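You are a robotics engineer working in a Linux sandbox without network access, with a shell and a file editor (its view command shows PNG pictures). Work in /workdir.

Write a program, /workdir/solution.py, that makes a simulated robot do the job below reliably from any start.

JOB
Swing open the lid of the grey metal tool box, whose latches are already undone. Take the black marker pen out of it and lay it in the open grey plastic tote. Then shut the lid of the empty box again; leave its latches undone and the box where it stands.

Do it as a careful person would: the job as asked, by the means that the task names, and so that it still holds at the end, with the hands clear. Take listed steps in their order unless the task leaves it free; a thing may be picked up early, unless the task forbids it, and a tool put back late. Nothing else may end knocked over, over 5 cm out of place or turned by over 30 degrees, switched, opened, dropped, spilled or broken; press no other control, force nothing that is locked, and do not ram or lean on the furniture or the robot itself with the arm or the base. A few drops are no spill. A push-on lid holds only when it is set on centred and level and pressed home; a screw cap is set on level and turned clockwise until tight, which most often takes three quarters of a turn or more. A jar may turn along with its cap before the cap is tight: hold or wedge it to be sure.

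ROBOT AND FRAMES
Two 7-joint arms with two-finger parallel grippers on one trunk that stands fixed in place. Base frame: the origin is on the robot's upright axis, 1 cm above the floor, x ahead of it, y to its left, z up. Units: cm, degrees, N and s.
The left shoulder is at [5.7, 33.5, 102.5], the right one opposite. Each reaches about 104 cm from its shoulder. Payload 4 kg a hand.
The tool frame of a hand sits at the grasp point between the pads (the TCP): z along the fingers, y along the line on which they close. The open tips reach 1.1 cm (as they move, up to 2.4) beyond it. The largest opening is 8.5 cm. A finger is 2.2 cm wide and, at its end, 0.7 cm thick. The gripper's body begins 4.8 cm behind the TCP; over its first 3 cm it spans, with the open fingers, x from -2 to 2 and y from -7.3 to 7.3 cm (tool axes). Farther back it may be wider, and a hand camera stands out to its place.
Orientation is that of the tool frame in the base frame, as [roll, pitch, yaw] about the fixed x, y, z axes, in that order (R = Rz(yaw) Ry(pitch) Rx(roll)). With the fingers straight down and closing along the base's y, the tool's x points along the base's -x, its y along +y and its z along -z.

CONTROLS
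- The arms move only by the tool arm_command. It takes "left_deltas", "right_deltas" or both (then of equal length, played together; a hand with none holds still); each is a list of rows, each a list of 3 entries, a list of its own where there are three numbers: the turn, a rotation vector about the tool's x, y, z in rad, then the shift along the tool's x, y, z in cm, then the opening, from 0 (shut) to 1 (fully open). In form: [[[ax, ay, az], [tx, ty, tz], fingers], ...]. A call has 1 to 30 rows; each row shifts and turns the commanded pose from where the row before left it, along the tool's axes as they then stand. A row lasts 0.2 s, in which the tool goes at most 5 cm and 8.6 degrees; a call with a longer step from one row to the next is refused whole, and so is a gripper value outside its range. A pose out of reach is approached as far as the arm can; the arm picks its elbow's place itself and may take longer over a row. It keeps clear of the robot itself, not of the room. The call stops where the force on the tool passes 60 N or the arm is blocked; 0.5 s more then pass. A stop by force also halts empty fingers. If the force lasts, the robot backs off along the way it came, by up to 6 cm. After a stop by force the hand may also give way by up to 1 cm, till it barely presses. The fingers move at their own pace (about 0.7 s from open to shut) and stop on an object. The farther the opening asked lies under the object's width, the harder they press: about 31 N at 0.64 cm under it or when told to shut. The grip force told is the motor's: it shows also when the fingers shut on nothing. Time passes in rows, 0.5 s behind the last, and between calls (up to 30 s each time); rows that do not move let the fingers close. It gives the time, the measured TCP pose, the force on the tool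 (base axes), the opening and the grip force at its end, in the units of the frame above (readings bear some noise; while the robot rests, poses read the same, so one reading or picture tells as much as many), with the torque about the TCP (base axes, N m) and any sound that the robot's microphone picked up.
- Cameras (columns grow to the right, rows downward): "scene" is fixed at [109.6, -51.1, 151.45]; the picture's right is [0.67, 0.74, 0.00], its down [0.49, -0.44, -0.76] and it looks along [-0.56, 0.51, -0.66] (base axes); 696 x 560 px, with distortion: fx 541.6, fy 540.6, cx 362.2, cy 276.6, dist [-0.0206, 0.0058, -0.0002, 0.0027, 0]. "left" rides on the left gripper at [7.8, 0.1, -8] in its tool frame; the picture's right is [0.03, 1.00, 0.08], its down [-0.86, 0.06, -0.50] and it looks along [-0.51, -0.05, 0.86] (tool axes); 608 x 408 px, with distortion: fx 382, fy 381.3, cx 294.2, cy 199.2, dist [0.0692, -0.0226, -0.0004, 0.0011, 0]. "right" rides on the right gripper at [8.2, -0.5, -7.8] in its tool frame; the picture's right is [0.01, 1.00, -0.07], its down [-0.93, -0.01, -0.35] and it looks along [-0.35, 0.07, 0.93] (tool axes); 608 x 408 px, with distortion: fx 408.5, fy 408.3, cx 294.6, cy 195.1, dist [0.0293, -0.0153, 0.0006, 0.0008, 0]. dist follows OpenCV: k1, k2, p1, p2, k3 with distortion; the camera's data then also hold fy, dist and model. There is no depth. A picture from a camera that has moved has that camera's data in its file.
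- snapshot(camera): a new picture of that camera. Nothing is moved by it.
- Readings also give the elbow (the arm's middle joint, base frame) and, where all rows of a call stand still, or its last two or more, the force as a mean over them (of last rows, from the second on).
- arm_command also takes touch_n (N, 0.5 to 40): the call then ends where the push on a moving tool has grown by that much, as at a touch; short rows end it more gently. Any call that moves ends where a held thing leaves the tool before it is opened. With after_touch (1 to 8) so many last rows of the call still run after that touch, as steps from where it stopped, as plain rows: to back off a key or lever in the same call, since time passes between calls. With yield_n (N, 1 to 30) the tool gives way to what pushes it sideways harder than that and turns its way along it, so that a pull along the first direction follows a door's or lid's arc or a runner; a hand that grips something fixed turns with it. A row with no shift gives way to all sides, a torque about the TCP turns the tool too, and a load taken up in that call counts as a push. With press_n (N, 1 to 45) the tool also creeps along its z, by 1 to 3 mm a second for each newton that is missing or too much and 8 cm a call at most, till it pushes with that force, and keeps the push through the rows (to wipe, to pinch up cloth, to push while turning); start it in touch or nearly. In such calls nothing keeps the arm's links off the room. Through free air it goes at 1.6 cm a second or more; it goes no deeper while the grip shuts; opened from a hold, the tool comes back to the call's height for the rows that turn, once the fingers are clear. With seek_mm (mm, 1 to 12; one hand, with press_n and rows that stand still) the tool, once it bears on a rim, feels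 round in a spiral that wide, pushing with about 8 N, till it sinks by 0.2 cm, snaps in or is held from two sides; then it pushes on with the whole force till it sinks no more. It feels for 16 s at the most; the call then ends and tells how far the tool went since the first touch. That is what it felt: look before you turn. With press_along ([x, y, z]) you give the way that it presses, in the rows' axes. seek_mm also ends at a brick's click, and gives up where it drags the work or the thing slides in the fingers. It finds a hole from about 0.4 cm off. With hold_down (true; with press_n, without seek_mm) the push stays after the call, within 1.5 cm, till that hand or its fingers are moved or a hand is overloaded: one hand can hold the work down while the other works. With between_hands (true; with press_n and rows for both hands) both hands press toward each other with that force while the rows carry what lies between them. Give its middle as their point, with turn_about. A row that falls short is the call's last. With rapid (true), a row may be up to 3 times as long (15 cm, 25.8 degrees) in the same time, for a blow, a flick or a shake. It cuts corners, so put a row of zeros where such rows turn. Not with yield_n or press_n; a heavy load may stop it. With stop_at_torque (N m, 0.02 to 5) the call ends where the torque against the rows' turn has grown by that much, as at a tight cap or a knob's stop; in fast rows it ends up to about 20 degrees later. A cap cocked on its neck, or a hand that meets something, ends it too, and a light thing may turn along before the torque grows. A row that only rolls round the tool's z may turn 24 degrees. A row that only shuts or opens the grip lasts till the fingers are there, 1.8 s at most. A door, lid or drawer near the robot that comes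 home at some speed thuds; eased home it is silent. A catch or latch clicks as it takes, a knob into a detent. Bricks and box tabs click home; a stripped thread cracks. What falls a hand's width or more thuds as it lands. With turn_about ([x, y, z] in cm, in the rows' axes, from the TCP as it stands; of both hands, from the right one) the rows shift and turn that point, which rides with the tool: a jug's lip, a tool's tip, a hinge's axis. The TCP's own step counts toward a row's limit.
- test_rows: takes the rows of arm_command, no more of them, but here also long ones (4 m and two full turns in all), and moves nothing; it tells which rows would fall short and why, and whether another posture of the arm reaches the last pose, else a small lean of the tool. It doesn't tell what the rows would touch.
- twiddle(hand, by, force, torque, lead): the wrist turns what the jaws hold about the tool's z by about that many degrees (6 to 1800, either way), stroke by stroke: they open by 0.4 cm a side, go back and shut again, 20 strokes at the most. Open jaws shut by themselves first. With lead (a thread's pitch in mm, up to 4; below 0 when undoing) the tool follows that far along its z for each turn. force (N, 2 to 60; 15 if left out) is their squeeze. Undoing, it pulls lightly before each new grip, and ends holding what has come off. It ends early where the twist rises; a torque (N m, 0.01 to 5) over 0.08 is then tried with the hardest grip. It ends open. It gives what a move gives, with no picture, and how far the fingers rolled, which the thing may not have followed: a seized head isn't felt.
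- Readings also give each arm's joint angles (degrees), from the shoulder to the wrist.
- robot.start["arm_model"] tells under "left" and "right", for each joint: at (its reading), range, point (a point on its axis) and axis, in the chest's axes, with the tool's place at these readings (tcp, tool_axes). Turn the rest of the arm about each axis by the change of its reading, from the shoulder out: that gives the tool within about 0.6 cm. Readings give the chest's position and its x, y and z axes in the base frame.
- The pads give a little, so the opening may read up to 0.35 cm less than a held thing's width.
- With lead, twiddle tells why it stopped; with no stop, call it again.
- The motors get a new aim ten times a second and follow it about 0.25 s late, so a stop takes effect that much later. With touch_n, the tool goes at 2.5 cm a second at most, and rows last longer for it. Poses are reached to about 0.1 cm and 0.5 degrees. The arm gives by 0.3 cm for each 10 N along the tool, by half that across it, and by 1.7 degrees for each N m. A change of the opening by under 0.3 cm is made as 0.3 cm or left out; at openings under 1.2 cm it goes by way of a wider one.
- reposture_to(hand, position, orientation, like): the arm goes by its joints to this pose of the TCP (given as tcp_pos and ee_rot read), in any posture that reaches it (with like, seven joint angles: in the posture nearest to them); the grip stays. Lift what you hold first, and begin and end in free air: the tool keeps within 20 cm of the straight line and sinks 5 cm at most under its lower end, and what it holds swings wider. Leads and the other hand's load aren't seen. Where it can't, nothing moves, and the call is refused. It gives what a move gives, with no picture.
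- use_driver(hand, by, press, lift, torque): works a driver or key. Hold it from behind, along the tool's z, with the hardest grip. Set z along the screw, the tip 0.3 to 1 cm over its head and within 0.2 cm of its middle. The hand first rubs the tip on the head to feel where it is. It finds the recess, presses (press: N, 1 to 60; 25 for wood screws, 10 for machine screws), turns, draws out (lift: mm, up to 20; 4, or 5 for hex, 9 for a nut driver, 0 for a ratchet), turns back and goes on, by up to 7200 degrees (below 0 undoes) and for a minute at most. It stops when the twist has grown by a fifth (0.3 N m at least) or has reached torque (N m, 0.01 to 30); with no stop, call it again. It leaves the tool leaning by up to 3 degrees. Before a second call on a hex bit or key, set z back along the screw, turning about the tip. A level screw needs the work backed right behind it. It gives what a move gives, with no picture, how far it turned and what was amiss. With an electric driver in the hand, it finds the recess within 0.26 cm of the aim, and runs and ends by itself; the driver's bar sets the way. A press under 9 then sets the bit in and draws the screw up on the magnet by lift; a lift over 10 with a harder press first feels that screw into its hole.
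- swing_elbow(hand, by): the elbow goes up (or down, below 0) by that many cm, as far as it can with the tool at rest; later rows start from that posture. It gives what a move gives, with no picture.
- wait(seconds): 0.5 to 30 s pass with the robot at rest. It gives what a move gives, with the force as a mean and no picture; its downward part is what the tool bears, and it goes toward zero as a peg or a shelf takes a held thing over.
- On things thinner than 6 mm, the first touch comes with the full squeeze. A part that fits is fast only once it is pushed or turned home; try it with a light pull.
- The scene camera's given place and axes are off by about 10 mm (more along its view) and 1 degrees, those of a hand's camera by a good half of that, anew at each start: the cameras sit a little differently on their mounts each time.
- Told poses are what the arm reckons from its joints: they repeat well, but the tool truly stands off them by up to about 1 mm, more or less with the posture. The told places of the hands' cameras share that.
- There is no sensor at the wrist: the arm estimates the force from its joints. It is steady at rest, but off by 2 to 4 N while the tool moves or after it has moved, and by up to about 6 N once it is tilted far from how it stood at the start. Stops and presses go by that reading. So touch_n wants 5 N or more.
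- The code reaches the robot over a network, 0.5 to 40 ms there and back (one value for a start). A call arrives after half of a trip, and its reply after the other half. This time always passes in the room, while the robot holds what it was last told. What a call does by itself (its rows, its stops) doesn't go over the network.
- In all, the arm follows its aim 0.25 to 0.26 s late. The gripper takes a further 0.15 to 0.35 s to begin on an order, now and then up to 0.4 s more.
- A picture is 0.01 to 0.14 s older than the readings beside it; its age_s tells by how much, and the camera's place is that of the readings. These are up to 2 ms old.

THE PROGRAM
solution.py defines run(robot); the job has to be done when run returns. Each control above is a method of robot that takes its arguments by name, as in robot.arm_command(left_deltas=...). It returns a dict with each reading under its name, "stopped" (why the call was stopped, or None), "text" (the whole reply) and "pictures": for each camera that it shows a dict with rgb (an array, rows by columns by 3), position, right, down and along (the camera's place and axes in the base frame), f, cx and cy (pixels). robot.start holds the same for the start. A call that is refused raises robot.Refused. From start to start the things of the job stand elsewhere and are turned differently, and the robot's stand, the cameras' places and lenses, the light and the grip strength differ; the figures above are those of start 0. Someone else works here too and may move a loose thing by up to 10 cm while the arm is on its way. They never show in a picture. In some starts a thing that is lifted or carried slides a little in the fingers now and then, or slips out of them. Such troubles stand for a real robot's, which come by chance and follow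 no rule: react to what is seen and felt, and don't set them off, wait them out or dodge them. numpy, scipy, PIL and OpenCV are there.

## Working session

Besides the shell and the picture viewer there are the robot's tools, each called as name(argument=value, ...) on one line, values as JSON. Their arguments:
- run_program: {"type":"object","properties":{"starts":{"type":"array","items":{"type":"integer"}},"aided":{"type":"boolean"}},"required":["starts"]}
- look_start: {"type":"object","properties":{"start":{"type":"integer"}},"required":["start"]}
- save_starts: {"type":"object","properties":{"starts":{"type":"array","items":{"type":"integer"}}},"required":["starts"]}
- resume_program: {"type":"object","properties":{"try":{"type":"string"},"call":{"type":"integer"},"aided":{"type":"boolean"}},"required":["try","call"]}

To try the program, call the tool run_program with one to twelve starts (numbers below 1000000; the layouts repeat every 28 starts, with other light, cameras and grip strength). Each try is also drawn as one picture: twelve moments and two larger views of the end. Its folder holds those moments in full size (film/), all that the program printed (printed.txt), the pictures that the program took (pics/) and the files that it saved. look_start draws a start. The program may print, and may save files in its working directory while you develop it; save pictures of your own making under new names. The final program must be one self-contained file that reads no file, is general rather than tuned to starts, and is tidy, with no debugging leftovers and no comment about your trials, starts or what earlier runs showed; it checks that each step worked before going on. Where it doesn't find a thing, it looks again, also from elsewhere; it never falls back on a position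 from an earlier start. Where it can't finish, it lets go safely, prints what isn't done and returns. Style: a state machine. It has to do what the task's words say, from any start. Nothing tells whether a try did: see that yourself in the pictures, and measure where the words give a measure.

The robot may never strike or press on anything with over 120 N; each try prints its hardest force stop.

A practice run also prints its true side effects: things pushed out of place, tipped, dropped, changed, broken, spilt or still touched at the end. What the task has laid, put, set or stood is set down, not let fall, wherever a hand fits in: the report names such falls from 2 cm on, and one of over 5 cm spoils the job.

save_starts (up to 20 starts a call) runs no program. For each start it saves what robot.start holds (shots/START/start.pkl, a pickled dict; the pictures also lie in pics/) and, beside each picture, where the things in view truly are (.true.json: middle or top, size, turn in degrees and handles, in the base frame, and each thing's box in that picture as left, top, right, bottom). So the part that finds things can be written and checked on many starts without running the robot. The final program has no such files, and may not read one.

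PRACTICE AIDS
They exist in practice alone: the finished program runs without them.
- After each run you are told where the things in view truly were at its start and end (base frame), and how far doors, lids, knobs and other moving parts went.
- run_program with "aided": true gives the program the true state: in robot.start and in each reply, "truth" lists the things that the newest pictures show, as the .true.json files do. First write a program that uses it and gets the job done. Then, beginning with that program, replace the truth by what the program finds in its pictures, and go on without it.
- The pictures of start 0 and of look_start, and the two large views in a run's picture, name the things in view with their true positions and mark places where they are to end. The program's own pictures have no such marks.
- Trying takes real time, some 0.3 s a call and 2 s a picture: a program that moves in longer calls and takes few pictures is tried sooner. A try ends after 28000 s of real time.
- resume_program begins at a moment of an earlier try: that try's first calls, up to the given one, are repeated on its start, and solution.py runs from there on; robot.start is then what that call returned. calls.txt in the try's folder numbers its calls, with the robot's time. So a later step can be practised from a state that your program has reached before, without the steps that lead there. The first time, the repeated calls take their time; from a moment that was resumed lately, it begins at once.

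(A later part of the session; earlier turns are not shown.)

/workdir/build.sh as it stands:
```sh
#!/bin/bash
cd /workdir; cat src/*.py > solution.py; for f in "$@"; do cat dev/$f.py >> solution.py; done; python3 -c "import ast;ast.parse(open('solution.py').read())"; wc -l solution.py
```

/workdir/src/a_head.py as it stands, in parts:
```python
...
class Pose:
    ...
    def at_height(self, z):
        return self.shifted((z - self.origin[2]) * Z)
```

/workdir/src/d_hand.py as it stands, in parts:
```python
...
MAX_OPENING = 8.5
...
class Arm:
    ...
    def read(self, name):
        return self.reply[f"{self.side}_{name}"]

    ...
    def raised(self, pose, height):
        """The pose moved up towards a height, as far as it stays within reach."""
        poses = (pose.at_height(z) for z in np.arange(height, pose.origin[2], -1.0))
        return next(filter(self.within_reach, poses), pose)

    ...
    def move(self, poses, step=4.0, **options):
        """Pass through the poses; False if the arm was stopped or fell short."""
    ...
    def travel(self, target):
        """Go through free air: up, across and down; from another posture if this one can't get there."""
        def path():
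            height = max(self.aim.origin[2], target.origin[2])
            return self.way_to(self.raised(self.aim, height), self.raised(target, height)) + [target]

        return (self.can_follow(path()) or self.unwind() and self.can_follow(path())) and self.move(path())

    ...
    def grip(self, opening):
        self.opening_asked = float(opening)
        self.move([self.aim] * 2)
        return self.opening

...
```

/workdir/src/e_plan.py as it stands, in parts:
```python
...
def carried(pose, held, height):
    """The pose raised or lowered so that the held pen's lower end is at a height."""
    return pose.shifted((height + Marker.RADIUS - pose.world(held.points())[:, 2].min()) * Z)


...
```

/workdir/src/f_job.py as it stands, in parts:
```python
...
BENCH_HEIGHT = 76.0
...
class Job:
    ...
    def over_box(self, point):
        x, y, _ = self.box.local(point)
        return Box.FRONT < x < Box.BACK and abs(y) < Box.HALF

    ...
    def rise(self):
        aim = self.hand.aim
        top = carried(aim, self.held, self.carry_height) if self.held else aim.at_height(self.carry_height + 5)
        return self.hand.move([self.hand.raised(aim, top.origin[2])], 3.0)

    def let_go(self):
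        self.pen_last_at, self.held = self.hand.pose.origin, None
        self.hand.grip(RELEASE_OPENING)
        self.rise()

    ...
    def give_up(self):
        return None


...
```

```bash
cd /workdir && cat src/f_job.py; cat dev/hook.py
```

```text
# ------------------------------------------------------------------------------- the job

BENCH_HEIGHT = 76.0
BOX_LOOKOUTS = ((57, 22), (55, 38), (55, 4), (64, 22), (48, 22))
TOTE_LOOKOUTS = ((58, -16), (52, -24), (62, -6))
BOX_VIEWS = (((-19, 10, 36), -2, 55), ((-20, -10, 36), 2, -75), ((-25, 0, 33), 0, 0))
EYES_OVER_BOX = ((-15, 6), (-6, -6), (-15, -11), (-6, 13), (-4, -23), (-17, -22), (-28, -23))
EYES_OVER_TOTE = ((-7, -1), (2, 8), (-8, 12), (2, -6))
NUDGED = np.array([0.5, 0.5, 0.03, 0.3, 0.0005])
LYING = np.array([0.5, 0.5, 0.02, 5, 0.1])
MAX_VISITS = 8


def is_box(outline):
    return outline.support() > 0.72 and min(outline.support("lid"), max(
        outline.support("handle"), outline.support("rim"))) > 0.6


def is_tote(outline):
    return outline.visible.mean() > 0.5 and outline.support() > 0.65


class Job:
    """The state machine: each state is a method that returns the next one."""

    def __init__(self, robot):
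        self.robot = robot
        self.hand, self.watcher = Arm(robot, "left"), Arm(robot, "right")
        self.box = self.tote = self.watched_tote = self.pen = self.held = self.laying = None
        self.pen_last_at = self.unconfirmed_pen = None
        self.clutter = []
        self.lid_open = self.pen_released = self.pen_laid = self.pen_given_up = False

    def run(self):
        state, visits = self.stand_aside, Counter()
        while state:
            visits[state] += 1
            if visits[state] > MAX_VISITS * (3 if state in (self.check_box, self.find_pen) else 1):
                state = self.give_up
            try:
                state = state()
            except self.robot.Refused as refusal:
                print(f"{state.__name__}: {refusal}")
                state = None if state == self.give_up else self.give_up
        self.report()

    def report(self):
        undone = [text for text, done in (("the marker pen isn't laid in the tote", self.pen_laid),
                                          ("the lid isn't shut", not self.lid_open)) if not done]
        print("Not done: " + "; ".join(undone) if undone else "Done: the pen is in the tote, the lid is shut.")

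    # What is known of the scene

    @property
    def bench_z(self):
        return self.box.world(Box.FOOT * Z)[2]

    @property
    def carry_height(self):
        return max(self.box.origin[2], self.tote.origin[2]) + 3.0

    @property
    def obstacles(self):
        return open_box_obstacles(self.box) + tote_obstacles(self.tote, self.clutter)

    def over_box(self, point):
        x, y, _ = self.box.local(point)
        return Box.FRONT < x < Box.BACK and abs(y) < Box.HALF

    def over_tote(self, point):
        return (np.abs(self.tote.local(point)[:2]) + Tote.RIM_WIDTH < (Tote.HALF_X, Tote.HALF_Y)).all()

    def in_tote(self, pen):
        return all(map(self.over_tote, pen.points())) and pen.origin[2] < self.tote.origin[2] - 3

    def floor_under(self, point):
        if self.over_box(point):
            return self.box.world(Box.FLOOR * Z)[2]
        return self.bench_z + Tote.FLOOR * self.over_tote(point)

    def holds_pen(self):
        return PEN_WIDTH[0] < self.hand.opening < PEN_WIDTH[1] and "left the tool" not in self.hand.reply["text"]

    # Looking and feeling

    def look(self, eye, at, heading):
        if not self.held:
            self.hand.opening_asked = MAX_OPENING
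        self.hand.travel(self.hand.viewing(eye, at, heading))
        return self.hand.shoot(self.held)

    def sight_box(self, shot, near, span, yaw_span, scales, freedom):
        """Find the box, shut or open, in a shot and note its place and state; False if it isn't seen."""
        fits = [(*search(shot, model, near, span, yaw_span, scales, freedom), is_open)
                for model, is_open in ((Box.shut_edges, False), (Box.open_edges, True))]
        fits = [fit for fit in fits if is_box(fit[1])]
        if fits:
            self.box, _, self.lid_open = max(fits, key=lambda fit: fit[1].support())
        return bool(fits)

    def sight_box_again(self, shot):
        return self.sight_box(shot, self.box, 12, 24, [self.box.scale], SLIDING)

    def sight_lip(self):
        """Poise the hand before the lip and fit the box again; gives the outline, or None if it moved."""
        model, angle = (Box.open_edges, Box.OPEN) if self.lid_open else (Box.shut_edges, 0)
        self.hand.opening_asked = MAX_OPENING
        if not self.hand.travel(lip_pose(self.hand, self.box, angle).drawn_back(POISE)):
            return None
        shot = self.hand.shoot()
        place = refine([shot], model, self.box, NUDGED, (9, 5, 3))
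        outline = Outline(shot, model, place).match(3)
        if outline.support() < 0.55 or max(outline.support("lip"), outline.support("handle")) < 0.35:
            return None
        self.box = place
        return outline

    def feel_lid(self):
        """The height of the shut lid's top by a light touch, or None if it isn't where it was seen."""
        hand, tip = self.hand, tip_reach(MAX_OPENING)
        seen = Pose(self.box.world((Box.FRONT + 3.5, 0, Box.TOP)) + tip * Z, hand_axes(self.box.yaw, 0))
        if not hand.travel(seen.shifted(1.3 * Z)):
            return None
        hand.move([seen.shifted(-1.2 * Z)], 0.12, touch_n=8)
        touched, felt = hand.reply["stopped"], hand.pose.origin[2]
        hand.move([seen.shifted(4 * Z)], 2.0)
        return felt - tip if touched and abs(felt - seen.origin[2]) < 0.8 else None

    def watch_tote(self):
        """The tote's place as the other hand's camera sees it, or None."""
        place, outline = search(self.watcher.shoot(), Tote.edges, self.tote, 13, 21, [self.tote.scale],
                                np.array([3, 3, 0.02, 5, 0.02]))
        return place if outline.support() > 0.5 else None

    def pen_lookouts(self):
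        """Views of box, tote and the bench round them, the nearest to the pen's last place first."""
        box, tote = self.box, self.tote
        views = [(box.world((x, y, 0)) + 35 * Z, box.world((-13, y, Box.FLOOR)), box.yaw) for x, y in EYES_OVER_BOX]
        views += [(tote.world((x, y, 0)) + 35 * Z, tote.world((-3, y - 3, -Tote.HEIGHT)), tote.yaw - 30)
                  for x, y in EYES_OVER_TOTE]
        last = box.world(Box.FRONT / 2 * X) if self.pen_last_at is None else self.pen_last_at
        return sorted(views, key=lambda view: np.linalg.norm((view[0] - last)[:2]))

    def settled(self, shot, pen):
        """The pen fitted as lying flat on what is under it, if it is that low."""
        middle = np.append(pen.origin[:2], self.floor_under(pen.origin) + Marker.RADIUS)
        if pen.origin[2] > middle[2] + 0.8:
            return pen
        return fit_marker([shot], Marker.along(middle, pen.axis * (1, 1, 0)), LYING)[0]

    # Moves that several states share

    def rise(self):
        aim = self.hand.aim
        top = carried(aim, self.held, self.carry_height) if self.held else aim.at_height(self.carry_height + 5)
        return self.hand.move([self.hand.raised(aim, top.origin[2])], 3.0)

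    def let_go(self):
        self.pen_last_at, self.held = self.hand.pose.origin, None
        self.hand.grip(RELEASE_OPENING)
        self.rise()

    def swing_lid(self, start, ease_from, end):
        """Pinch the lip, lead the lid along its arc, ease it onto its stop and let go."""
        if not self.sight_lip():
            return
        hand, width = self.hand, 2 * Box.LIP_HALF * self.box.scale
        shares = (1 - np.cos(np.linspace(0, np.pi, 30))) / 2
        arc = [lip_pose(hand, self.box, start + share * (ease_from - start)) for share in shares]
        last = [lip_pose(hand, self.box, angle) for angle in np.linspace(ease_from, end, 24)]
        if not hand.can_follow(arc[::2] + last[-1:]):
            hand.unwind()
            return
        if hand.move(arc[:1], 1.0) and abs(hand.grip(width - 1.0) - width) < 0.35 and hand.move(arc):
            hand.move(last, touch_n=7)
        hand.grip(MAX_OPENING)
        hand.move([hand.aim.drawn_back(POISE)], 2.0)

    # States

    def stand_aside(self):
        """The right arm makes room and keeps its camera on the right half of the bench."""
        self.watcher.travel(self.watcher.viewing((34, -42, 131), (62, -22, BENCH_HEIGHT + 10), 100))
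        return self.find_box

    def find_box(self):
        for x, y in BOX_LOOKOUTS:
            shot = self.look((x, y, BENCH_HEIGHT + 59), (x + 2, y, BENCH_HEIGHT), 0)
            near = Place(np.array([x + 13, y, BENCH_HEIGHT - Box.FOOT]))
            if self.sight_box(shot, near, 22, 36, np.arange(0.86, 1.15, 0.04), UNKNOWN):
                return self.survey_box
        return self.give_up

    def survey_box(self):
        """View the box from several sides and touch it, for its exact place and the camera's mount error."""
        model, outlines = Box.open_edges if self.lid_open else Box.shut_edges, []
        for eye, aside, heading in BOX_VIEWS:
            shot = self.look(self.box.world(eye), self.box.world((-14, aside, Box.TOP)), self.box.yaw + heading)
            place, outline = search(shot, model, self.box, 4, 3, self.box.scale * np.array([0.97, 1, 1.03]), UNKNOWN)
            if not is_box(outline):
                return self.find_box
            outlines.append(outline)
        pads = find_pads([outline.shot for outline in outlines])
        self.box, self.hand.mount, strain = calibrate(outlines, pads, self.box)
        if strain > 4:
            return self.find_box
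        felt_top = None if self.lid_open else self.feel_lid()
        close_up = self.sight_lip()
        if not close_up:
            return self.find_box
        self.box, self.hand.mount, strain = calibrate(outlines + [close_up], pads, self.box, felt_top)
        return self.next_step() if strain < 4 else self.find_box

    def check_box(self):
        box = self.box
        for aside in (0, 7, -7):
            shot = self.look(box.world((-12, aside, 42)), box.world((-10, aside, Box.FLOOR)), box.yaw)
            if self.sight_box_again(shot):
                return self.next_step()
        return self.find_box

    def next_step(self):
        if self.pen_laid or self.pen_given_up:
            return self.shut_lid if self.lid_open else None
        return self.find_tote if self.lid_open else self.open_lid

    def open_lid(self):
        self.swing_lid(0, Box.OPEN - 6, Box.OPEN - 1)
        return self.check_box

    def shut_lid(self):
        self.swing_lid(Box.OPEN, 6, -1.5)
        return self.check_box

    def find_tote(self):
        scales = [self.tote.scale] if self.tote else np.arange(0.88, 1.13, 0.03)
        freedom = SLIDING if self.tote else np.array([3, 3, 0.3, 5, 0.05])
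        for x, y in TOTE_LOOKOUTS:
            near = self.tote or Place(np.array([x + 4, y - 4, self.bench_z + Tote.HEIGHT]))
            shot = self.look((x, y, self.bench_z + 53), (x + 3, y - 5, self.bench_z), -15)
            tote, outline = search(shot, Tote.edges, near, 20, 36, scales, freedom)
            if not is_tote(outline):
                continue
            shot = self.look(tote.world((-2, 3, 38)), tote.world((-2, 0, -Tote.HEIGHT)), tote.yaw - 15)
            tote = refine([shot], Tote.edges, tote, freedom)
            if is_tote(Outline(shot, Tote.edges, tote).match(2)):
                self.tote = tote
                self.clutter = find_clutter(shot, tote, self.bench_z + Tote.FLOOR) + (self.clutter if self.held else [])
                self.watched_tote = self.watch_tote()
                return self.carry_pen if self.held else self.find_pen
        return self.give_up

    def find_pen(self):
        """Look from one place after another until two views agree on the pen; also checks the laying."""
        sightings = []
        for eye, at, heading in self.pen_lookouts():
            shot = self.look(eye, at, heading)
            if not sightings and self.over_box(eye) and self.sight_box_again(shot) and not self.lid_open:
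                return self.check_box
            sightings.append((shot, spot_marker(shot, at + Marker.RADIUS * Z)))
            pen = find_marker(sightings)
            if pen and (self.pen or self.over_box(pen.origin) or len(sightings) > 4):
                self.pen, self.pen_last_at = self.settled(shot, pen), pen.origin
                self.pen_laid = self.pen_released and self.in_tote(pen)
                return self.check_box if self.pen_laid else self.take_pen
        return self.give_up

    def take_pen(self):
        hand, height = self.hand, self.carry_height
        pitch = best_pitch(hand, self.tote, self.bench_z + Tote.FLOOR, self.obstacles, height)
        grasp = plan_grasp(hand, self.pen, self.floor_under(self.pen.origin), self.obstacles, height, pitch)
        if not grasp:
            print("There is no room for the fingers where the pen lies.")
            return self.give_up
        pose, hand.opening_asked = grasp
        if not hand.travel(hand.raised(pose, height + 8)):
            return self.find_pen
        trusted = self.unconfirmed_pen and self.unconfirmed_pen.apart(self.pen) < 1.0
        for stop in (pose.origin[2] + 5, pose.origin[2] + 1.5):
            pen, shown = fit_marker([hand.shoot()], self.pen, LYING)
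            if shown and pen.apart(self.pen) < 1.2:
                pose = Pose(pen.world(self.pen.local(pose.origin)), pen.axes @ self.pen.axes.T @ pose.axes)
                self.pen = pen
            elif not trusted:
                self.unconfirmed_pen = self.pen
                break
            if not hand.move([pose.at_height(hand.aim.origin[2]), pose.at_height(stop)], 2.5):
                break
        else:
            hand.move([pose], 0.2, touch_n=8)
            hand.grip(0)
        if not self.holds_pen():
            self.let_go()
            return self.find_pen
        self.held = Marker(hand.pose.local(self.pen.origin), hand.pose.axes.T @ self.pen.axes)
        self.pen_released = False
        self.rise()
        return self.carry_pen

    def carry_pen(self):
        """Carry the pen low over the rims, and turn it only once it is over the tote."""
        if not self.holds_pen():
            return self.lost_pen
        hand, height, obstacles = self.hand, self.carry_height, self.obstacles
        spheres = np.vstack([hand.spheres(hand.opening), pen_spheres(self.held)])
        gates = [Pose(self.tote.world((x, Tote.HALF_Y - 5, 0)), hand.aim.axes).at_height(hand.aim.origin[2])
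                 for x in (np.clip(self.tote.local(hand.aim.origin)[0], -6, 6), -6)]
        gates = [] if self.over_tote(hand.aim.origin) else gates
        ways = layings(hand, self.held, self.tote, self.bench_z + Tote.FLOOR, obstacles, height, heading_of(hand.aim))
        for (_, self.laying), gate in product(ways, gates + [hand.aim]):
            above = carried(self.laying[0], self.held, height)
            path = hand.way_to(hand.aim, gate)[1:-1] + hand.way_to(gate, hand.raised(above, gate.origin[2]))
            path = [max(pose, carried(pose, self.held, height), key=lambda p: p.origin[2]) for pose in path] + [above]
            if clearance(swept(path, spheres), obstacles) > 0.8 and hand.can_follow(path):
                break
        else:
            return self.give_up
        arrived = hand.move(path)
        if not self.holds_pen():
            return self.lost_pen
        now = self.watch_tote()
        if self.watched_tote and (not now or now.apart(self.watched_tote, 15) > 1.2):
            return self.find_tote
        return self.lay_pen if arrived else self.carry_pen

    def lay_pen(self):
        hand, path = self.hand, [pose.shifted(0.15 * Z) for pose in self.laying]
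        if self.holds_pen() and hand.move([path[0].shifted(1.5 * Z)], 3.0):
            hand.move(path[:1], 0.15, touch_n=6)
            if path[0].origin[2] > path[-1].origin[2] + 0.3:
                hand.move(path, 0.5, touch_n=20)
        if not self.holds_pen():
            return self.lost_pen
        if hand.pose.origin[2] > path[-1].origin[2] + 1.5:
            self.rise()
            return self.find_tote
        self.pen_released = True
        self.let_go()
        return self.find_pen

    def lost_pen(self):
        print("The pen has slipped out of the fingers.")
        self.let_go()
        return self.find_pen

    def give_up(self):
        return None


def run(robot):
    Job(robot).run()


# ---- dev hook
import pickle, functools
np.set_printoptions(precision=2, suppress=True, linewidth=170)
_T = {}; _n = [0]; _st = ['']
_log = open('log.txt', 'w'); _print = print
def print(*a):
    _print(*a, file=_log, flush=True)
    if a and str(a[0])[:1] != ' ' and a[0] != 'STATE': _print(*a)
def _truth(r, tag):
    for t in r.get('truth') or []:
        k = t['name']
        if k in ('marker pen', 'grey tote', 'tool box', 'adjustable spanner') and k in _T:
            o = _T[k]
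            if np.linalg.norm(np.subtract(t['centre'], o['centre'])) > 0.18 or abs(t['yaw'] - o['yaw']) > 1.5:
                print('      TRUTH', k, o['centre'], o['yaw'], '->', t['centre'], t['yaw'], t['foot_top_z'])
        _T[k] = t
_shoot = Arm.shoot
def shoot(self, held=None):
    s = _shoot(self, held); _n[0] += 1
    pickle.dump((s.picture, list(_T.values()), {**{k: v for k, v in self.reply.items() if k != 'pictures'}, 'mount': self.mount, 'side': self.side}),
                open(f'p{_n[0]:02d}_{_st[0]}_{self.side[0]}.pkl', 'wb'))
    print('    shot', _n[0], self.side)
    return s
Arm.shoot = shoot
class _Spy:
    def __init__(s, r): s.r = r; s.start = r.start; s.Refused = r.Refused; _truth(r.start, '')
    def __getattr__(s, k):
        def f(**kw):
            r = getattr(s.r, k)(**kw)
            if k == 'test_rows':
                if 'short' in r['text']: print('    test:', r['text'][:200])
            elif k in ('arm_command', 'reposture_to'):
                h = kw.get('hand') or ('left' if 'left_deltas' in kw else 'right')
                lid = [t['now'] for t in r.get('truth') or [] if t['name'] == 'tool box lid']
                print('   ', k[:3], h[0], r['t'], r[h + '_tcp_pos'], 'F', r[h + '_wrist_force'], 'w', r[h + '_gripper_width'],
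                      'q', [round(x) for x in r[h + '_joint angles']], *lid, r['stopped'] or '', *[f'{a}:{v}' for a, v in r.items() if 'sound' in a or 'heard' in a or 'out of reach' in a])
            _truth(r, k)
            return r
        return f
def _wrap(name):
    f = getattr(Job, name)
    @functools.wraps(f)
    def g(self, *a):
        _st[0] = name; print('STATE', name); r = f(self, *a)
        if name in ('survey_box', 'check_box', 'open_lid', 'shut_lid') and self.box:
            print('  box', self.box.origin, round(self.box.yaw, 2), round(self.box.scale, 4), 'open', self.lid_open, 'true', _T.get('tool box lid', {}).get('pivot'), 'mount', self.hand.mount)
        if name == 'find_tote' and self.tote: print('  tote', self.tote.origin, round(self.tote.yaw, 1), round(self.tote.scale, 3), [(p.origin, h) for p, h in self.clutter], 'watched', self.watched_tote and self.watched_tote.origin)
        if name in ('find_pen', 'take_pen'): print('  pen', self.pen and (self.pen.origin, round(bearing(self.pen.axis)), round(slope(self.pen.axis))), 'held', self.held and (self.held.origin, round(level_pitch(self.held.axis))), 'true', *[_T.get('marker pen', {}).get(k) for k in ('centre', 'yaw')])
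        if name == 'carry_pen' and self.laying: print('  spot', self.tote.local(self.laying[0].origin), self.tote.local(self.laying[-1].origin), round(heading_of(self.laying[0]) - self.tote.yaw))
        if name == 'feel_lid': print('  felt', r, 'true', 'tool box' in _T and _T['tool box lid']['pivot'][2] + 4.1 * _T['tool box']['size'][1] / 40); _st[0] = 'survey_box'
        return r
    setattr(Job, name, g)
for _k in 'stand_aside find_box survey_box check_box open_lid shut_lid find_tote find_pen take_pen carry_pen lay_pen lost_pen check_pen give_up feel_lid free_pen put_back final_check'.split():
    if hasattr(Job, _k): _wrap(_k)
def run(robot):
    Job(_Spy(robot)).run()
```

```bash
cd /workdir && ./build.sh hook
```

```text
1294 solution.py
```

run_program(starts=[0,4,8,12], aided=true)

```text
start 0: the program ran to its end; ended at 151 s after 105 calls; force stops 0; side effects: none; picture: runs/011_start0/film.png
truly, at the start (base frame, cm): tool box lid middle [60.2, 18.9, 90.7], turned to -0.0 degrees (shut 0.0, open 105.0); grey tote middle [60.5, -25.8, 81.2], turned -91.0 degrees; left tool box latch middle [49.9, 27.7, 84.7], turned to 80.0 degrees (shut 0.0, open 80.0); right tool box latch middle [50.0, 5.2, 84.7], turned to 80.0 degrees (shut 0.0, open 80.0); tool box middle [60.5, 18.9, 81.3], turned -180.0 degrees
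truly, at the end (base frame, cm): tool box lid middle [60.2, 18.9, 90.7], turned to -0.0 degrees (shut 0.0, open 105.0); marker pen middle [60.4, -23.9, 76.3], turned -62.0 degrees; grey tote middle [60.5, -25.8, 81.2], turned -91.0 degrees; left tool box latch middle [49.9, 27.8, 84.7], turned to 80.0 degrees (shut 0.0, open 80.0); right tool box latch middle [49.9, 5.2, 84.7], turned to 80.0 degrees (shut 0.0, open 80.0); tool box middle [60.4, 18.9, 81.3], turned -180.0 degrees
truly, parts that move: tool box lid turns from 0 (shut) to 105 (open) degrees: -0 at the start, -0 to 105 on the way, -0 at the end; left tool box latch turns from 0 (shut) to 80 (open) degrees: 80 at the start, 80 to 80 on the way, 80 at the end; right tool box latch turns from 0 (shut) to 80 (open) degrees: 80 at the start, 80 to 80 on the way, 80 at the end; bench scale tare button slides from 0 (shut) to 2 (open) mm: -0 at the start, -0 to -0 on the way, -0 at the end; motor switch turns from 8 (shut) to -8 (open) degrees: 8 at the start, 8 to 8 on the way, 8 at the end
Done: the pen is in the tote, the lid is shut.

start 4: the program ran to its end; ended at 152 s after 105 calls; force stops 0; side effects: none; picture: runs/011_start4/film.png
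truly, at the start (base frame, cm): tool box lid middle [59.3, 22.8, 90.0], turned to -0.0 degrees (shut 0.0, open 105.0); grey tote middle [64.9, -19.0, 81.8], turned -83.0 degrees; left tool box latch middle [48.4, 28.8, 84.5], turned to 80.0 degrees (shut 0.0, open 80.0); right tool box latch middle [52.8, 8.7, 84.5], turned to 80.0 degrees (shut 0.0, open 80.0); tool box middle [59.5, 22.9, 81.5], turned -168.0 degrees
truly, at the end (base frame, cm): tool box lid middle [59.7, 23.0, 90.0], turned to -0.0 degrees (shut 0.0, open 105.0); marker pen middle [64.9, -17.1, 77.0], turned -68.0 degrees; grey tote middle [64.9, -19.0, 81.8], turned -83.0 degrees; left tool box latch middle [48.8, 29.0, 84.5], turned to 80.0 degrees (shut 0.0, open 80.0); right tool box latch middle [53.1, 8.9, 84.5], turned to 80.0 degrees (shut 0.0, open 80.0); tool box middle [59.9, 23.1, 81.5], turned -168.0 degrees; bench scale tare button middle [78.7, 29.5, 77.6], slid to -0.0 (shut 0.0, open 0.2)
truly, parts that move: tool box lid turns from 0 (shut) to 105 (open) degrees: -0 at the start, -0 to 105 on the way, -0 at the end; left tool box latch turns from 0 (shut) to 80 (open) degrees: 80 at the start, 80 to 80 on the way, 80 at the end; right tool box latch turns from 0 (shut) to 80 (open) degrees: 80 at the start, 80 to 80 on the way, 80 at the end; bench scale tare button slides from 0 (shut) to 2 (open) mm: -0 at the start, -0 to -0 on the way, -0 at the end; motor switch turns from 8 (shut) to -8 (open) degrees: 8 at the start, 8 to 8 on the way, 8 at the end; lamp switch turns from 8 (shut) to -8 (open) degrees: -8 at the start, -8 to -8 on the way, -8 at the end; reset key slides from 0 (shut) to 3 (open) mm: -0 at the start, -0 to -0 on the way, -0 at the end
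Done: the pen is in the tote, the lid is shut.

start 8: the program ran to its end; ended at 151 s after 105 calls; force stops 0; side effects: none; picture: runs/011_start8/film.png
truly, at the start (base frame, cm): tool box lid middle [62.6, 23.7, 91.8], turned to -0.0 degrees (shut 0.0, open 105.0); grey tote middle [65.4, -23.1, 82.6], turned -88.0 degrees; left tool box latch middle [52.1, 31.8, 85.9], turned to 80.0 degrees (shut 0.0, open 80.0); right tool box latch middle [53.5, 9.9, 85.9], turned to 80.0 degrees (shut 0.0, open 80.0); tool box middle [62.9, 23.7, 82.7], turned -177.0 degrees
truly, at the end (base frame, cm): tool box lid middle [62.5, 23.8, 91.8], turned to -0.0 degrees (shut 0.0, open 105.0); marker pen middle [65.4, -19.1, 78.0], turned -43.0 degrees; grey tote middle [65.4, -23.1, 82.6], turned -88.0 degrees; left tool box latch middle [51.9, 31.7, 85.9], turned to 80.0 degrees (shut 0.0, open 80.0); right tool box latch middle [53.4, 9.8, 85.9], turned to 80.0 degrees (shut 0.0, open 80.0); tool box middle [62.7, 23.8, 82.7], turned -176.0 degrees
truly, parts that move: tool box lid turns from 0 (shut) to 105 (open) degrees: -0 at the start, -0 to 105 on the way, -0 at the end; left tool box latch turns from 0 (shut) to 80 (open) degrees: 80 at the start, 80 to 80 on the way, 80 at the end; right tool box latch turns from 0 (shut) to 80 (open) degrees: 80 at the start, 80 to 80 on the way, 80 at the end; bench scale tare button slides from 0 (shut) to 2 (open) mm: -0 at the start, -0 to -0 on the way, -0 at the end; motor switch turns from 8 (shut) to -8 (open) degrees: 8 at the start, 8 to 8 on the way, 8 at the end; lamp switch turns from 8 (shut) to -8 (open) degrees: -8 at the start, -8 to -8 on the way, -8 at the end; reset key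 slides from 0 (shut) to 3 (open) mm: -0 at the start, -0 to -0 on the way, -0 at the end
Done: the pen is in the tote, the lid is shut.

start 12: the program ran to its end; ended at 155 s after 105 calls; force stops 0; side effects: none; picture: runs/011_start12/film.png
truly, at the start (base frame, cm): tool box lid middle [63.0, 23.3, 90.0], turned to -0.0 degrees (shut 0.0, open 105.0); grey tote middle [58.6, -27.3, 81.1], turned 86.0 degrees; adjustable spanner middle [49.4, -21.4, 85.6], turned 36.0 degrees; right tool box latch middle [52.6, 11.2, 84.3], turned to 80.0 degrees (shut 0.0, open 80.0); left tool box latch middle [54.1, 32.2, 84.3], turned to 80.0 degrees (shut 0.0, open 80.0); tool box middle [63.3, 23.2, 81.2], turned 176.0 degrees; black rubber string middle [74.4, -10.4, 75.5]
truly, at the end (base frame, cm): tool box lid middle [63.1, 23.4, 90.0], turned to -0.0 degrees (shut 0.0, open 105.0); marker pen middle [63.0, -25.9, 76.6], turned -64.0 degrees; grey tote middle [58.6, -27.3, 81.1], turned 86.0 degrees; left tool box latch middle [54.1, 32.3, 84.3], turned to 80.0 degrees (shut 0.0, open 80.0); right tool box latch middle [52.7, 11.3, 84.3], turned to 80.0 degrees (shut 0.0, open 80.0); tool box middle [63.4, 23.3, 81.2], turned 176.0 degrees; adjustable spanner middle [49.4, -21.4, 85.6], turned 36.0 degrees
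truly, parts that move: tool box lid turns from 0 (shut) to 105 (open) degrees: -0 at the start, -0 to 105 on the way, -0 at the end; right tool box latch turns from 0 (shut) to 80 (open) degrees: 80 at the start, 80 to 80 on the way, 80 at the end; left tool box latch turns from 0 (shut) to 80 (open) degrees: 80 at the start, 80 to 80 on the way, 80 at the end; bench scale tare button slides from 0 (shut) to 2 (open) mm: -0 at the start, -0 to -0 on the way, -0 at the end; motor switch turns from 8 (shut) to -8 (open) degrees: 8 at the start, 8 to 8 on the way, 8 at the end; lamp switch turns from 8 (shut) to -8 (open) degrees: -8 at the start, -8 to -8 on the way, -8 at the end; reset key slides from 0 (shut) to 3 (open) mm: -0 at the start, -0 to -0 on the way, -0 at the end
Done: the pen is in the tote, the lid is shut.
```

```bash
cd /workdir && cut -c1-200 runs/011_start4/log.txt; grep -h "felt" runs/011_start*/log.txt
```

```text
STATE stand_aside
    arm r 3.7 [38.98, -41.69, 121.04] F [-0.7, -2.5, -0.4] w 8.53 q [-25, 14, 37, 86, -51, 118, 162] -0.0 
STATE find_box
    arm l 9.7 [52.83, 20.78, 124.09] F [-1.5, 1.7, 0.3] w 8.53 q [6, 8, -15, 68, 10, 80, -24] -0.0 
    shot 1 left
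STATE survey_box
    arm l 16.0 [50.17, 22.2, 111.33] F [-2.4, 1.0, 0.3] w 8.53 q [12, 5, -10, 94, 14, 62, -100] -0.0 
    shot 2 left
    arm l 21.9 [49.41, 19.75, 111.04] F [-1.5, 0.8, -0.3] w 8.53 q [3, 10, -22, 86, 11, 71, 33] -0.0 
    shot 3 left
    arm l 26.9 [45.37, 18.77, 105.64] F [0.7, 0.8, 0.6] w 8.53 q [12, 0, -31, 122, 55, 44, -96] -0.0 
    shot 4 left
STATE feel_lid
    arm l 31.5 [53.8, 21.59, 93.15] F [-0.3, 1.1, 0.1] w 8.53 q [-5, 34, -30, 86, 18, 64, -41] -0.0 
    arm l 35.5 [53.77, 21.6, 91.76] F [-0.7, 1.0, 1.4] w 8.53 q [-5, 35, -30, 88, 19, 62, -42] -0.0 stopped in row 18 (left hand): the force on the tool changed by as much as was asked; the commanded 
    arm l 36.7 [53.83, 21.59, 95.97] F [-2.2, 1.2, -0.6] w 8.53 q [-5, 32, -30, 84, 17, 68, -40] -0.0 
  felt 90.65666795168357 true 90.64125
    arm l 40.4 [45.48, 19.77, 93.22] F [-1.8, 1.8, -1.7] w 8.53 q [34, 19, -17, 140, 100, 48, -151] -0.0 
    shot 5 left
  box [68.25 24.76 86.94] 12.25 0.9114 open False true [68.3, 24.8, 86.9] mount [-0.01 -0.68 -0.2   0.22  0.32  0.42]
STATE open_lid
    arm l 43.7 [45.5, 19.78, 93.12] F [0.4, 2.6, -0.5] w 8.53 q [34, 20, -17, 140, 100, 48, -152] -0.0 
    shot 6 left
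    arm l 46.2 [48.61, 20.48, 90.47] F [-0.7, 2.6, -0.3] w 8.53 q [30, 26, -15, 139, 110, 49, -158] -0.0 
    arm l 47.7 [48.57, 20.49, 90.47] F [-0.2, 0.8, -0.2] w 5.61 q [30, 26, -15, 139, 110, 49, -158] -0.0 
    arm l 54.2 [73.14, 25.81, 106.64] F [-3.4, 1.4, -8.6] w 5.61 q [1, 40, -20, 51, 22, 74, -30] 99.6 
    arm l 59.6 [74.66, 26.12, 106.29] F [-2.6, -0.4, -5.8] w 5.61 q [2, 44, -20, 44, 22, 77, -28] 103.4 
      TRUTH tool box [59.6, 22.9, 81.5] -168.0 -> [59.9, 22.9, 81.5] -168.0 [75.7, 87.2]
    arm l 61.1 [74.76, 26.14, 106.28] F [-0.3, -0.5, 0.4] w 8.49 q [2, 44, -20, 42, 22, 79, -27] 105.0 
    arm l 62.2 [73.53, 25.88, 110.09] F [0.2, -0.5, 0.2] w 8.49 q [2, 43, -20, 38, 21, 84, -26] 105.0 
  box [68.27 24.73 86.97] 12.24 0.9116 open False true [68.7, 24.8, 86.9] mount [-0.01 -0.68 -0.2   0.22  0.32  0.42]
STATE check_box
    arm l 64.4 [53.84, 20.32, 114.3] F [-0.1, 2.2, 0.3] w 8.49 q [6, 10, -21, 84, 20, 67, -46] 105.0 
    shot 7 left
  box [68.61 24.79 86.97] 12.0 0.9118 open True true [68.7, 24.8, 86.9] mount [-0.01 -0.68 -0.2   0.22  0.32  0.42]
STATE find_tote
    arm l 69.4 [53.99, -17.12, 117.79] F [-1.9, -0.1, -1.1] w 8.49 q [43, 40, -27, 34, 33, 84, -46] 105.0 
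    shot 8 left
    arm l 73.2 [56.55, -16.01, 113.86] F [-1.9, -0.1, -0.6] w 8.49 q [42, 41, -25, 39, 33, 80, -53] 105.0 
    shot 9 left
    shot 10 right
  tote [ 64.98 -19.1   87.62] 6.9 0.977 [(array([ 9.25, -6.52, -0.82]), array([ 3.37,  1.25, 10.5 ]))] watched [ 64.74 -18.74  87.62]
STATE find_pen
    arm l 79.2 [58.95, 15.93, 111.92] F [-0.8, 1.3, 0.8] w 8.49 q [7, 26, -27, 64, 21, 80, -46] 105.0 
    shot 11 left
    arm l 83.5 [50.35, 25.24, 111.02] F [-0.1, 1.6, 0.7] w 8.49 q [-6, 3, -25, 97, 15, 58, -39] 105.0 
    shot 12 left
  pen (array([59.9 , 22.94, 76.99]), -78, 0) held None true [59.8, 22.9, 77.0] -78.0
STATE take_pen
    arm l 90.4 [59.88, 23.7, 98.62] F [-1.5, -0.8, 0.8] w 4.5 q [-24, 38, -40, 78, 3, 64, 70] 105.0 
    shot 13 left
    arm l 93.4 [59.86, 23.65, 83.91] F [-0.8, -1.1, -0.2] w 4.5 q [-23, 48, -36, 89, 7, 44, 72] 105.0 
    shot 14 left
    arm l 95.7 [59.9, 23.75, 80.45] F [-1.6, -0.7, 2.5] w 4.5 q [-22, 51, -35, 90, 8, 39, 72] 105.0 
    arm l 97.8 [59.9, 23.77, 78.96] F [-1.4, -0.6, -0.5] w 4.5 q [-22, 53, -34, 91, 8, 38, 72] 105.0 
    arm l 99.4 [59.9, 23.77, 78.96] F [-0.7, -1.2, 0.0] w 1.67 q [-22, 53, -34, 91, 8, 38, 72] 105.0 
    arm l 100.9 [59.88, 23.75, 93.68] F [-0.8, 0.7, -0.7] w 1.67 q [-24, 40, -39, 82, 4, 57, 70] 105.0 
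      TRUTH marker pen [59.9, 22.9, 77.0] -78.0 -> [59.9, 22.9, 91.7] -78.0 [90.8, 92.6]
  pen (array([59.93, 22.97, 76.98]), -78, 0) held (array([-0.  ,  0.14,  2.13]), 22) true [59.9, 22.9, 91.7] -78.0
STATE carry_pen
    arm l 105.3 [64.71, -16.2, 93.52] F [-1.5, -0.8, 2.2] w 1.67 q [29, 59, -24, 38, 10, 66, 28] 105.0 
      TRUTH marker pen [59.9, 22.9, 91.7] -78.0 -> [64.9, -17.0, 91.5] -68.0 [90.6, 92.5]
    shot 15 right
  spot [-0.07  2.82 -8.9 ] [-0.07  2.82 -8.9 ] -75
STATE lay_pen
    arm l 108.2 [64.69, -16.21, 80.61] F [-1.6, 1.1, 0.7] w 1.67 q [27, 65, -22, 49, 11, 49, 29] 105.0 
      TRUTH marker pen [64.9, -17.0, 91.5] -68.0 -> [64.9, -17.0, 78.6] -68.0 [77.7, 79.6]
    arm l 111.0 [64.71, -16.24, 79.03] F [-1.7, 0.4, 1.3] w 1.67 q [27, 67, -24, 49, 13, 48, 28] 105.0 
      TRUTH marker pen [64.9, -17.0, 78.6] -68.0 -> [64.9, -17.1, 77.1] -68.0 [76.1, 78.0]
    arm l 112.3 [64.71, -16.23, 79.03] F [-1.7, 0.3, 1.5] w 3.16 q [27, 67, -24, 49, 13, 48, 28] 105.0 
    arm l 114.0 [64.63, -16.28, 94.67] F [-1.6, 0.7, 0.2] w 3.16 q [29, 59, -24, 36, 11, 68, 28] 105.0 
STATE find_pen
    arm l 117.4 [59.71, -10.56, 112.3] F [-0.8, 0.3, 0.6] w 8.53 q [34, 40, -12, 40, 8, 78, -23] 105.0 
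    shot 16 left
    arm l 121.3 [54.74, -20.62, 111.53] F [-1.5, 1.3, -0.2] w 8.53 q [50, 41, -6, 42, 18, 72, -36] 105.0 
    shot 17 left
  pen (array([ 65.02, -17.06,  76.95]), -69, 0) held None true [64.9, -17.1, 77.0] -68.0
STATE check_box
    arm l 126.4 [54.2, 20.63, 114.3] F [-1.2, 1.2, -0.4] w 8.53 q [26, 9, 5, 85, 13, 65, -40] 105.0 
    shot 18 left
  box [68.62 24.83 86.95] 12.09 0.9112 open True true [68.7, 24.8, 86.9] mount [-0.01 -0.68 -0.2   0.22  0.32  0.42]
STATE shut_lid
    arm l 130.4 [74.25, 26.25, 110.0] F [-0.3, 1.8, 0.2] w 8.53 q [10, 43, 6, 36, 2, 84, -18] 105.0 
    shot 19 left
    arm l 133.1 [75.5, 26.44, 106.09] F [-0.8, 0.4, -1.1] w 8.53 q [10, 44, 6, 40, 2, 78, -19] 105.0 
    arm l 134.6 [75.53, 26.34, 106.17] F [-0.7, -0.9, 0.6] w 5.61 q [10, 44, 6, 40, 2, 78, -19] 105.0 
    arm l 141.2 [49.35, 20.81, 92.58] F [0.7, -0.2, -1.5] w 5.61 q [56, 20, 22, 137, 110, 30, -154] 5.3 
    arm l 145.8 [48.95, 20.72, 90.82] F [-0.6, 2.8, 0.1] w 5.61 q [56, 25, 19, 140, 118, 34, -166] -0.0 stopped in row 20 (left hand): the force on the tool changed by as much as was asked; the comman
    arm l 147.1 [48.98, 20.81, 90.83] F [0.5, -0.1, -2.1] w 8.53 q [56, 25, 19, 140, 118, 34, -166] -0.0 
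    arm l 148.0 [45.95, 20.17, 93.41] F [0.2, 0.0, -1.3] w 8.53 q [63, 18, 20, 141, 104, 35, -154] -0.0 
  box [68.62 24.83 86.92] 12.1 0.9109 open True true [68.7, 24.9, 86.9] mount [-0.01 -0.68 -0.2   0.22  0.32  0.42]
STATE check_box
    arm l 151.4 [54.3, 20.43, 114.22] F [0.4, 1.3, 0.0] w 8.53 q [56, 10, 42, 85, 4, 64, -32] -0.0 
    shot 20 left
  box [68.65 24.92 86.94] 12.01 0.9113 open False true [68.7, 24.9, 86.9] mount [-0.01 -0.68 -0.2   0.22  0.32  0.42]
Done: the pen is in the tote, the lid is shut.
  felt 91.42666795168357 true 91.38974999999999
  felt 90.54666795168357 true 90.613
  felt 90.65666795168357 true 90.64125
  felt 92.45666795168357 true 92.48725
```

View /workdir/runs/011_start4/film.png

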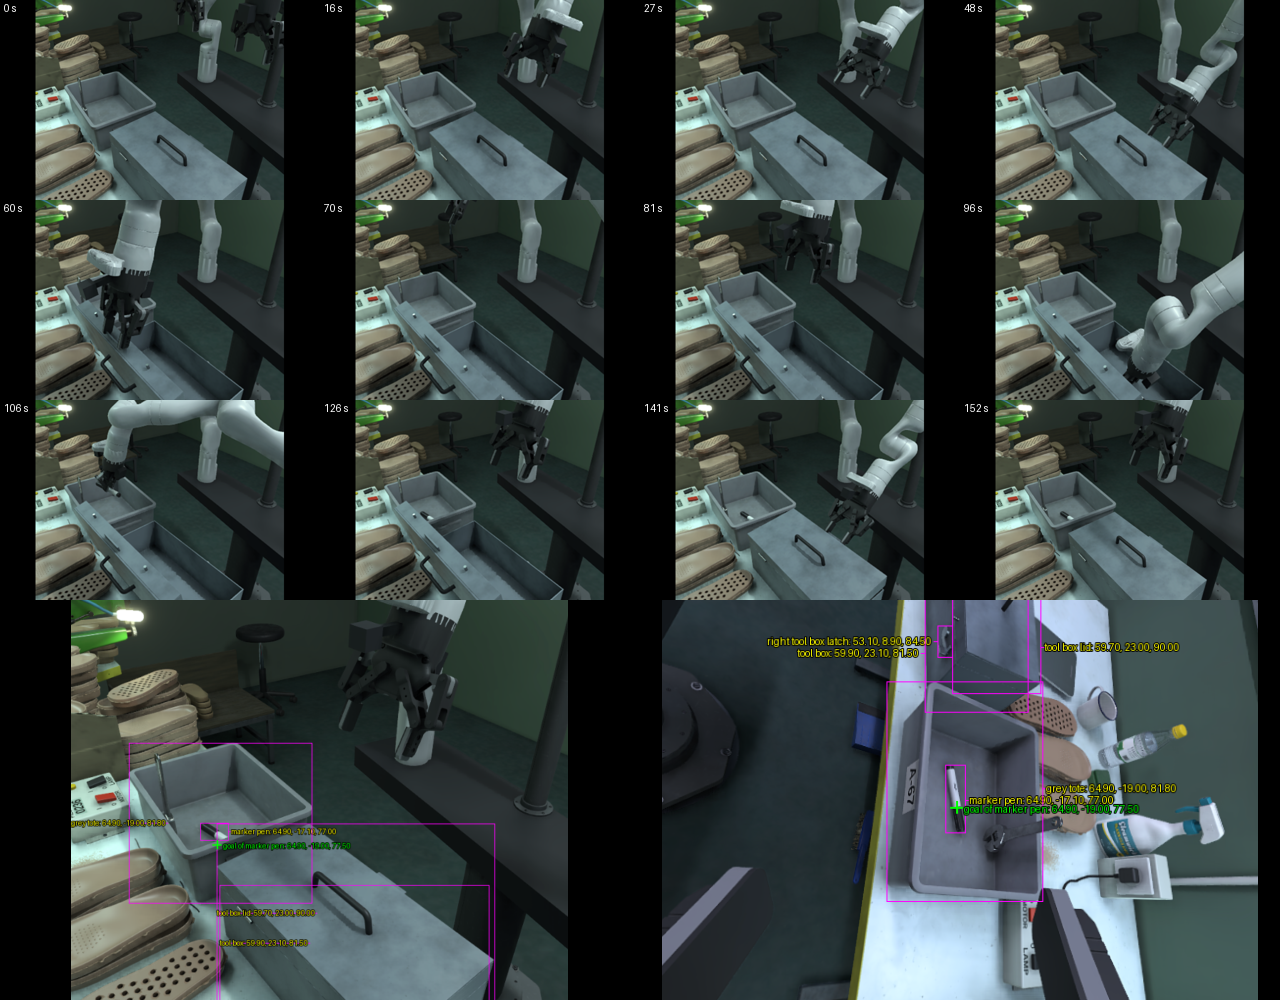

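```bash
cd /workdir && python3 - <<'EOF'
p='src/f_job.py'
s=open(p).read()
s=s.replace('''    def give_up(self):
        return None
''','''    def give_up(self):
        """Set a held pen down where it was taken and leave it. An emptied box is still shut."""
        hand = self.hand
        if self.held:
            hand.travel(carried(self.taken_at, self.held, self.carry_height))
            hand.move([hand.aim.at_height(self.taken_at.origin[2])], 0.5, touch_n=8)
            self.let_go()
        if self.pen and not (self.pen_given_up or self.pen_laid or self.over_box(self.pen_last_at)):
            self.pen_given_up = True
            return self.check_box
        hand.grip(MAX_OPENING)
        hand.move([hand.raised(hand.aim, BENCH_HEIGHT + 45)])
        return None
''')
s=s.replace('''        self.pen_last_at = self.unconfirmed_pen = None''','''        self.pen_last_at = self.unconfirmed_pen = self.taken_at = None''')
s=s.replace('''        self.pen_released = False
        self.rise()''','''        self.taken_at, self.pen_released = hand.pose, False
        self.rise()''')
open(p,'w').write(s)
EOF
./build.sh hook
```

```text
1305 solution.py
```

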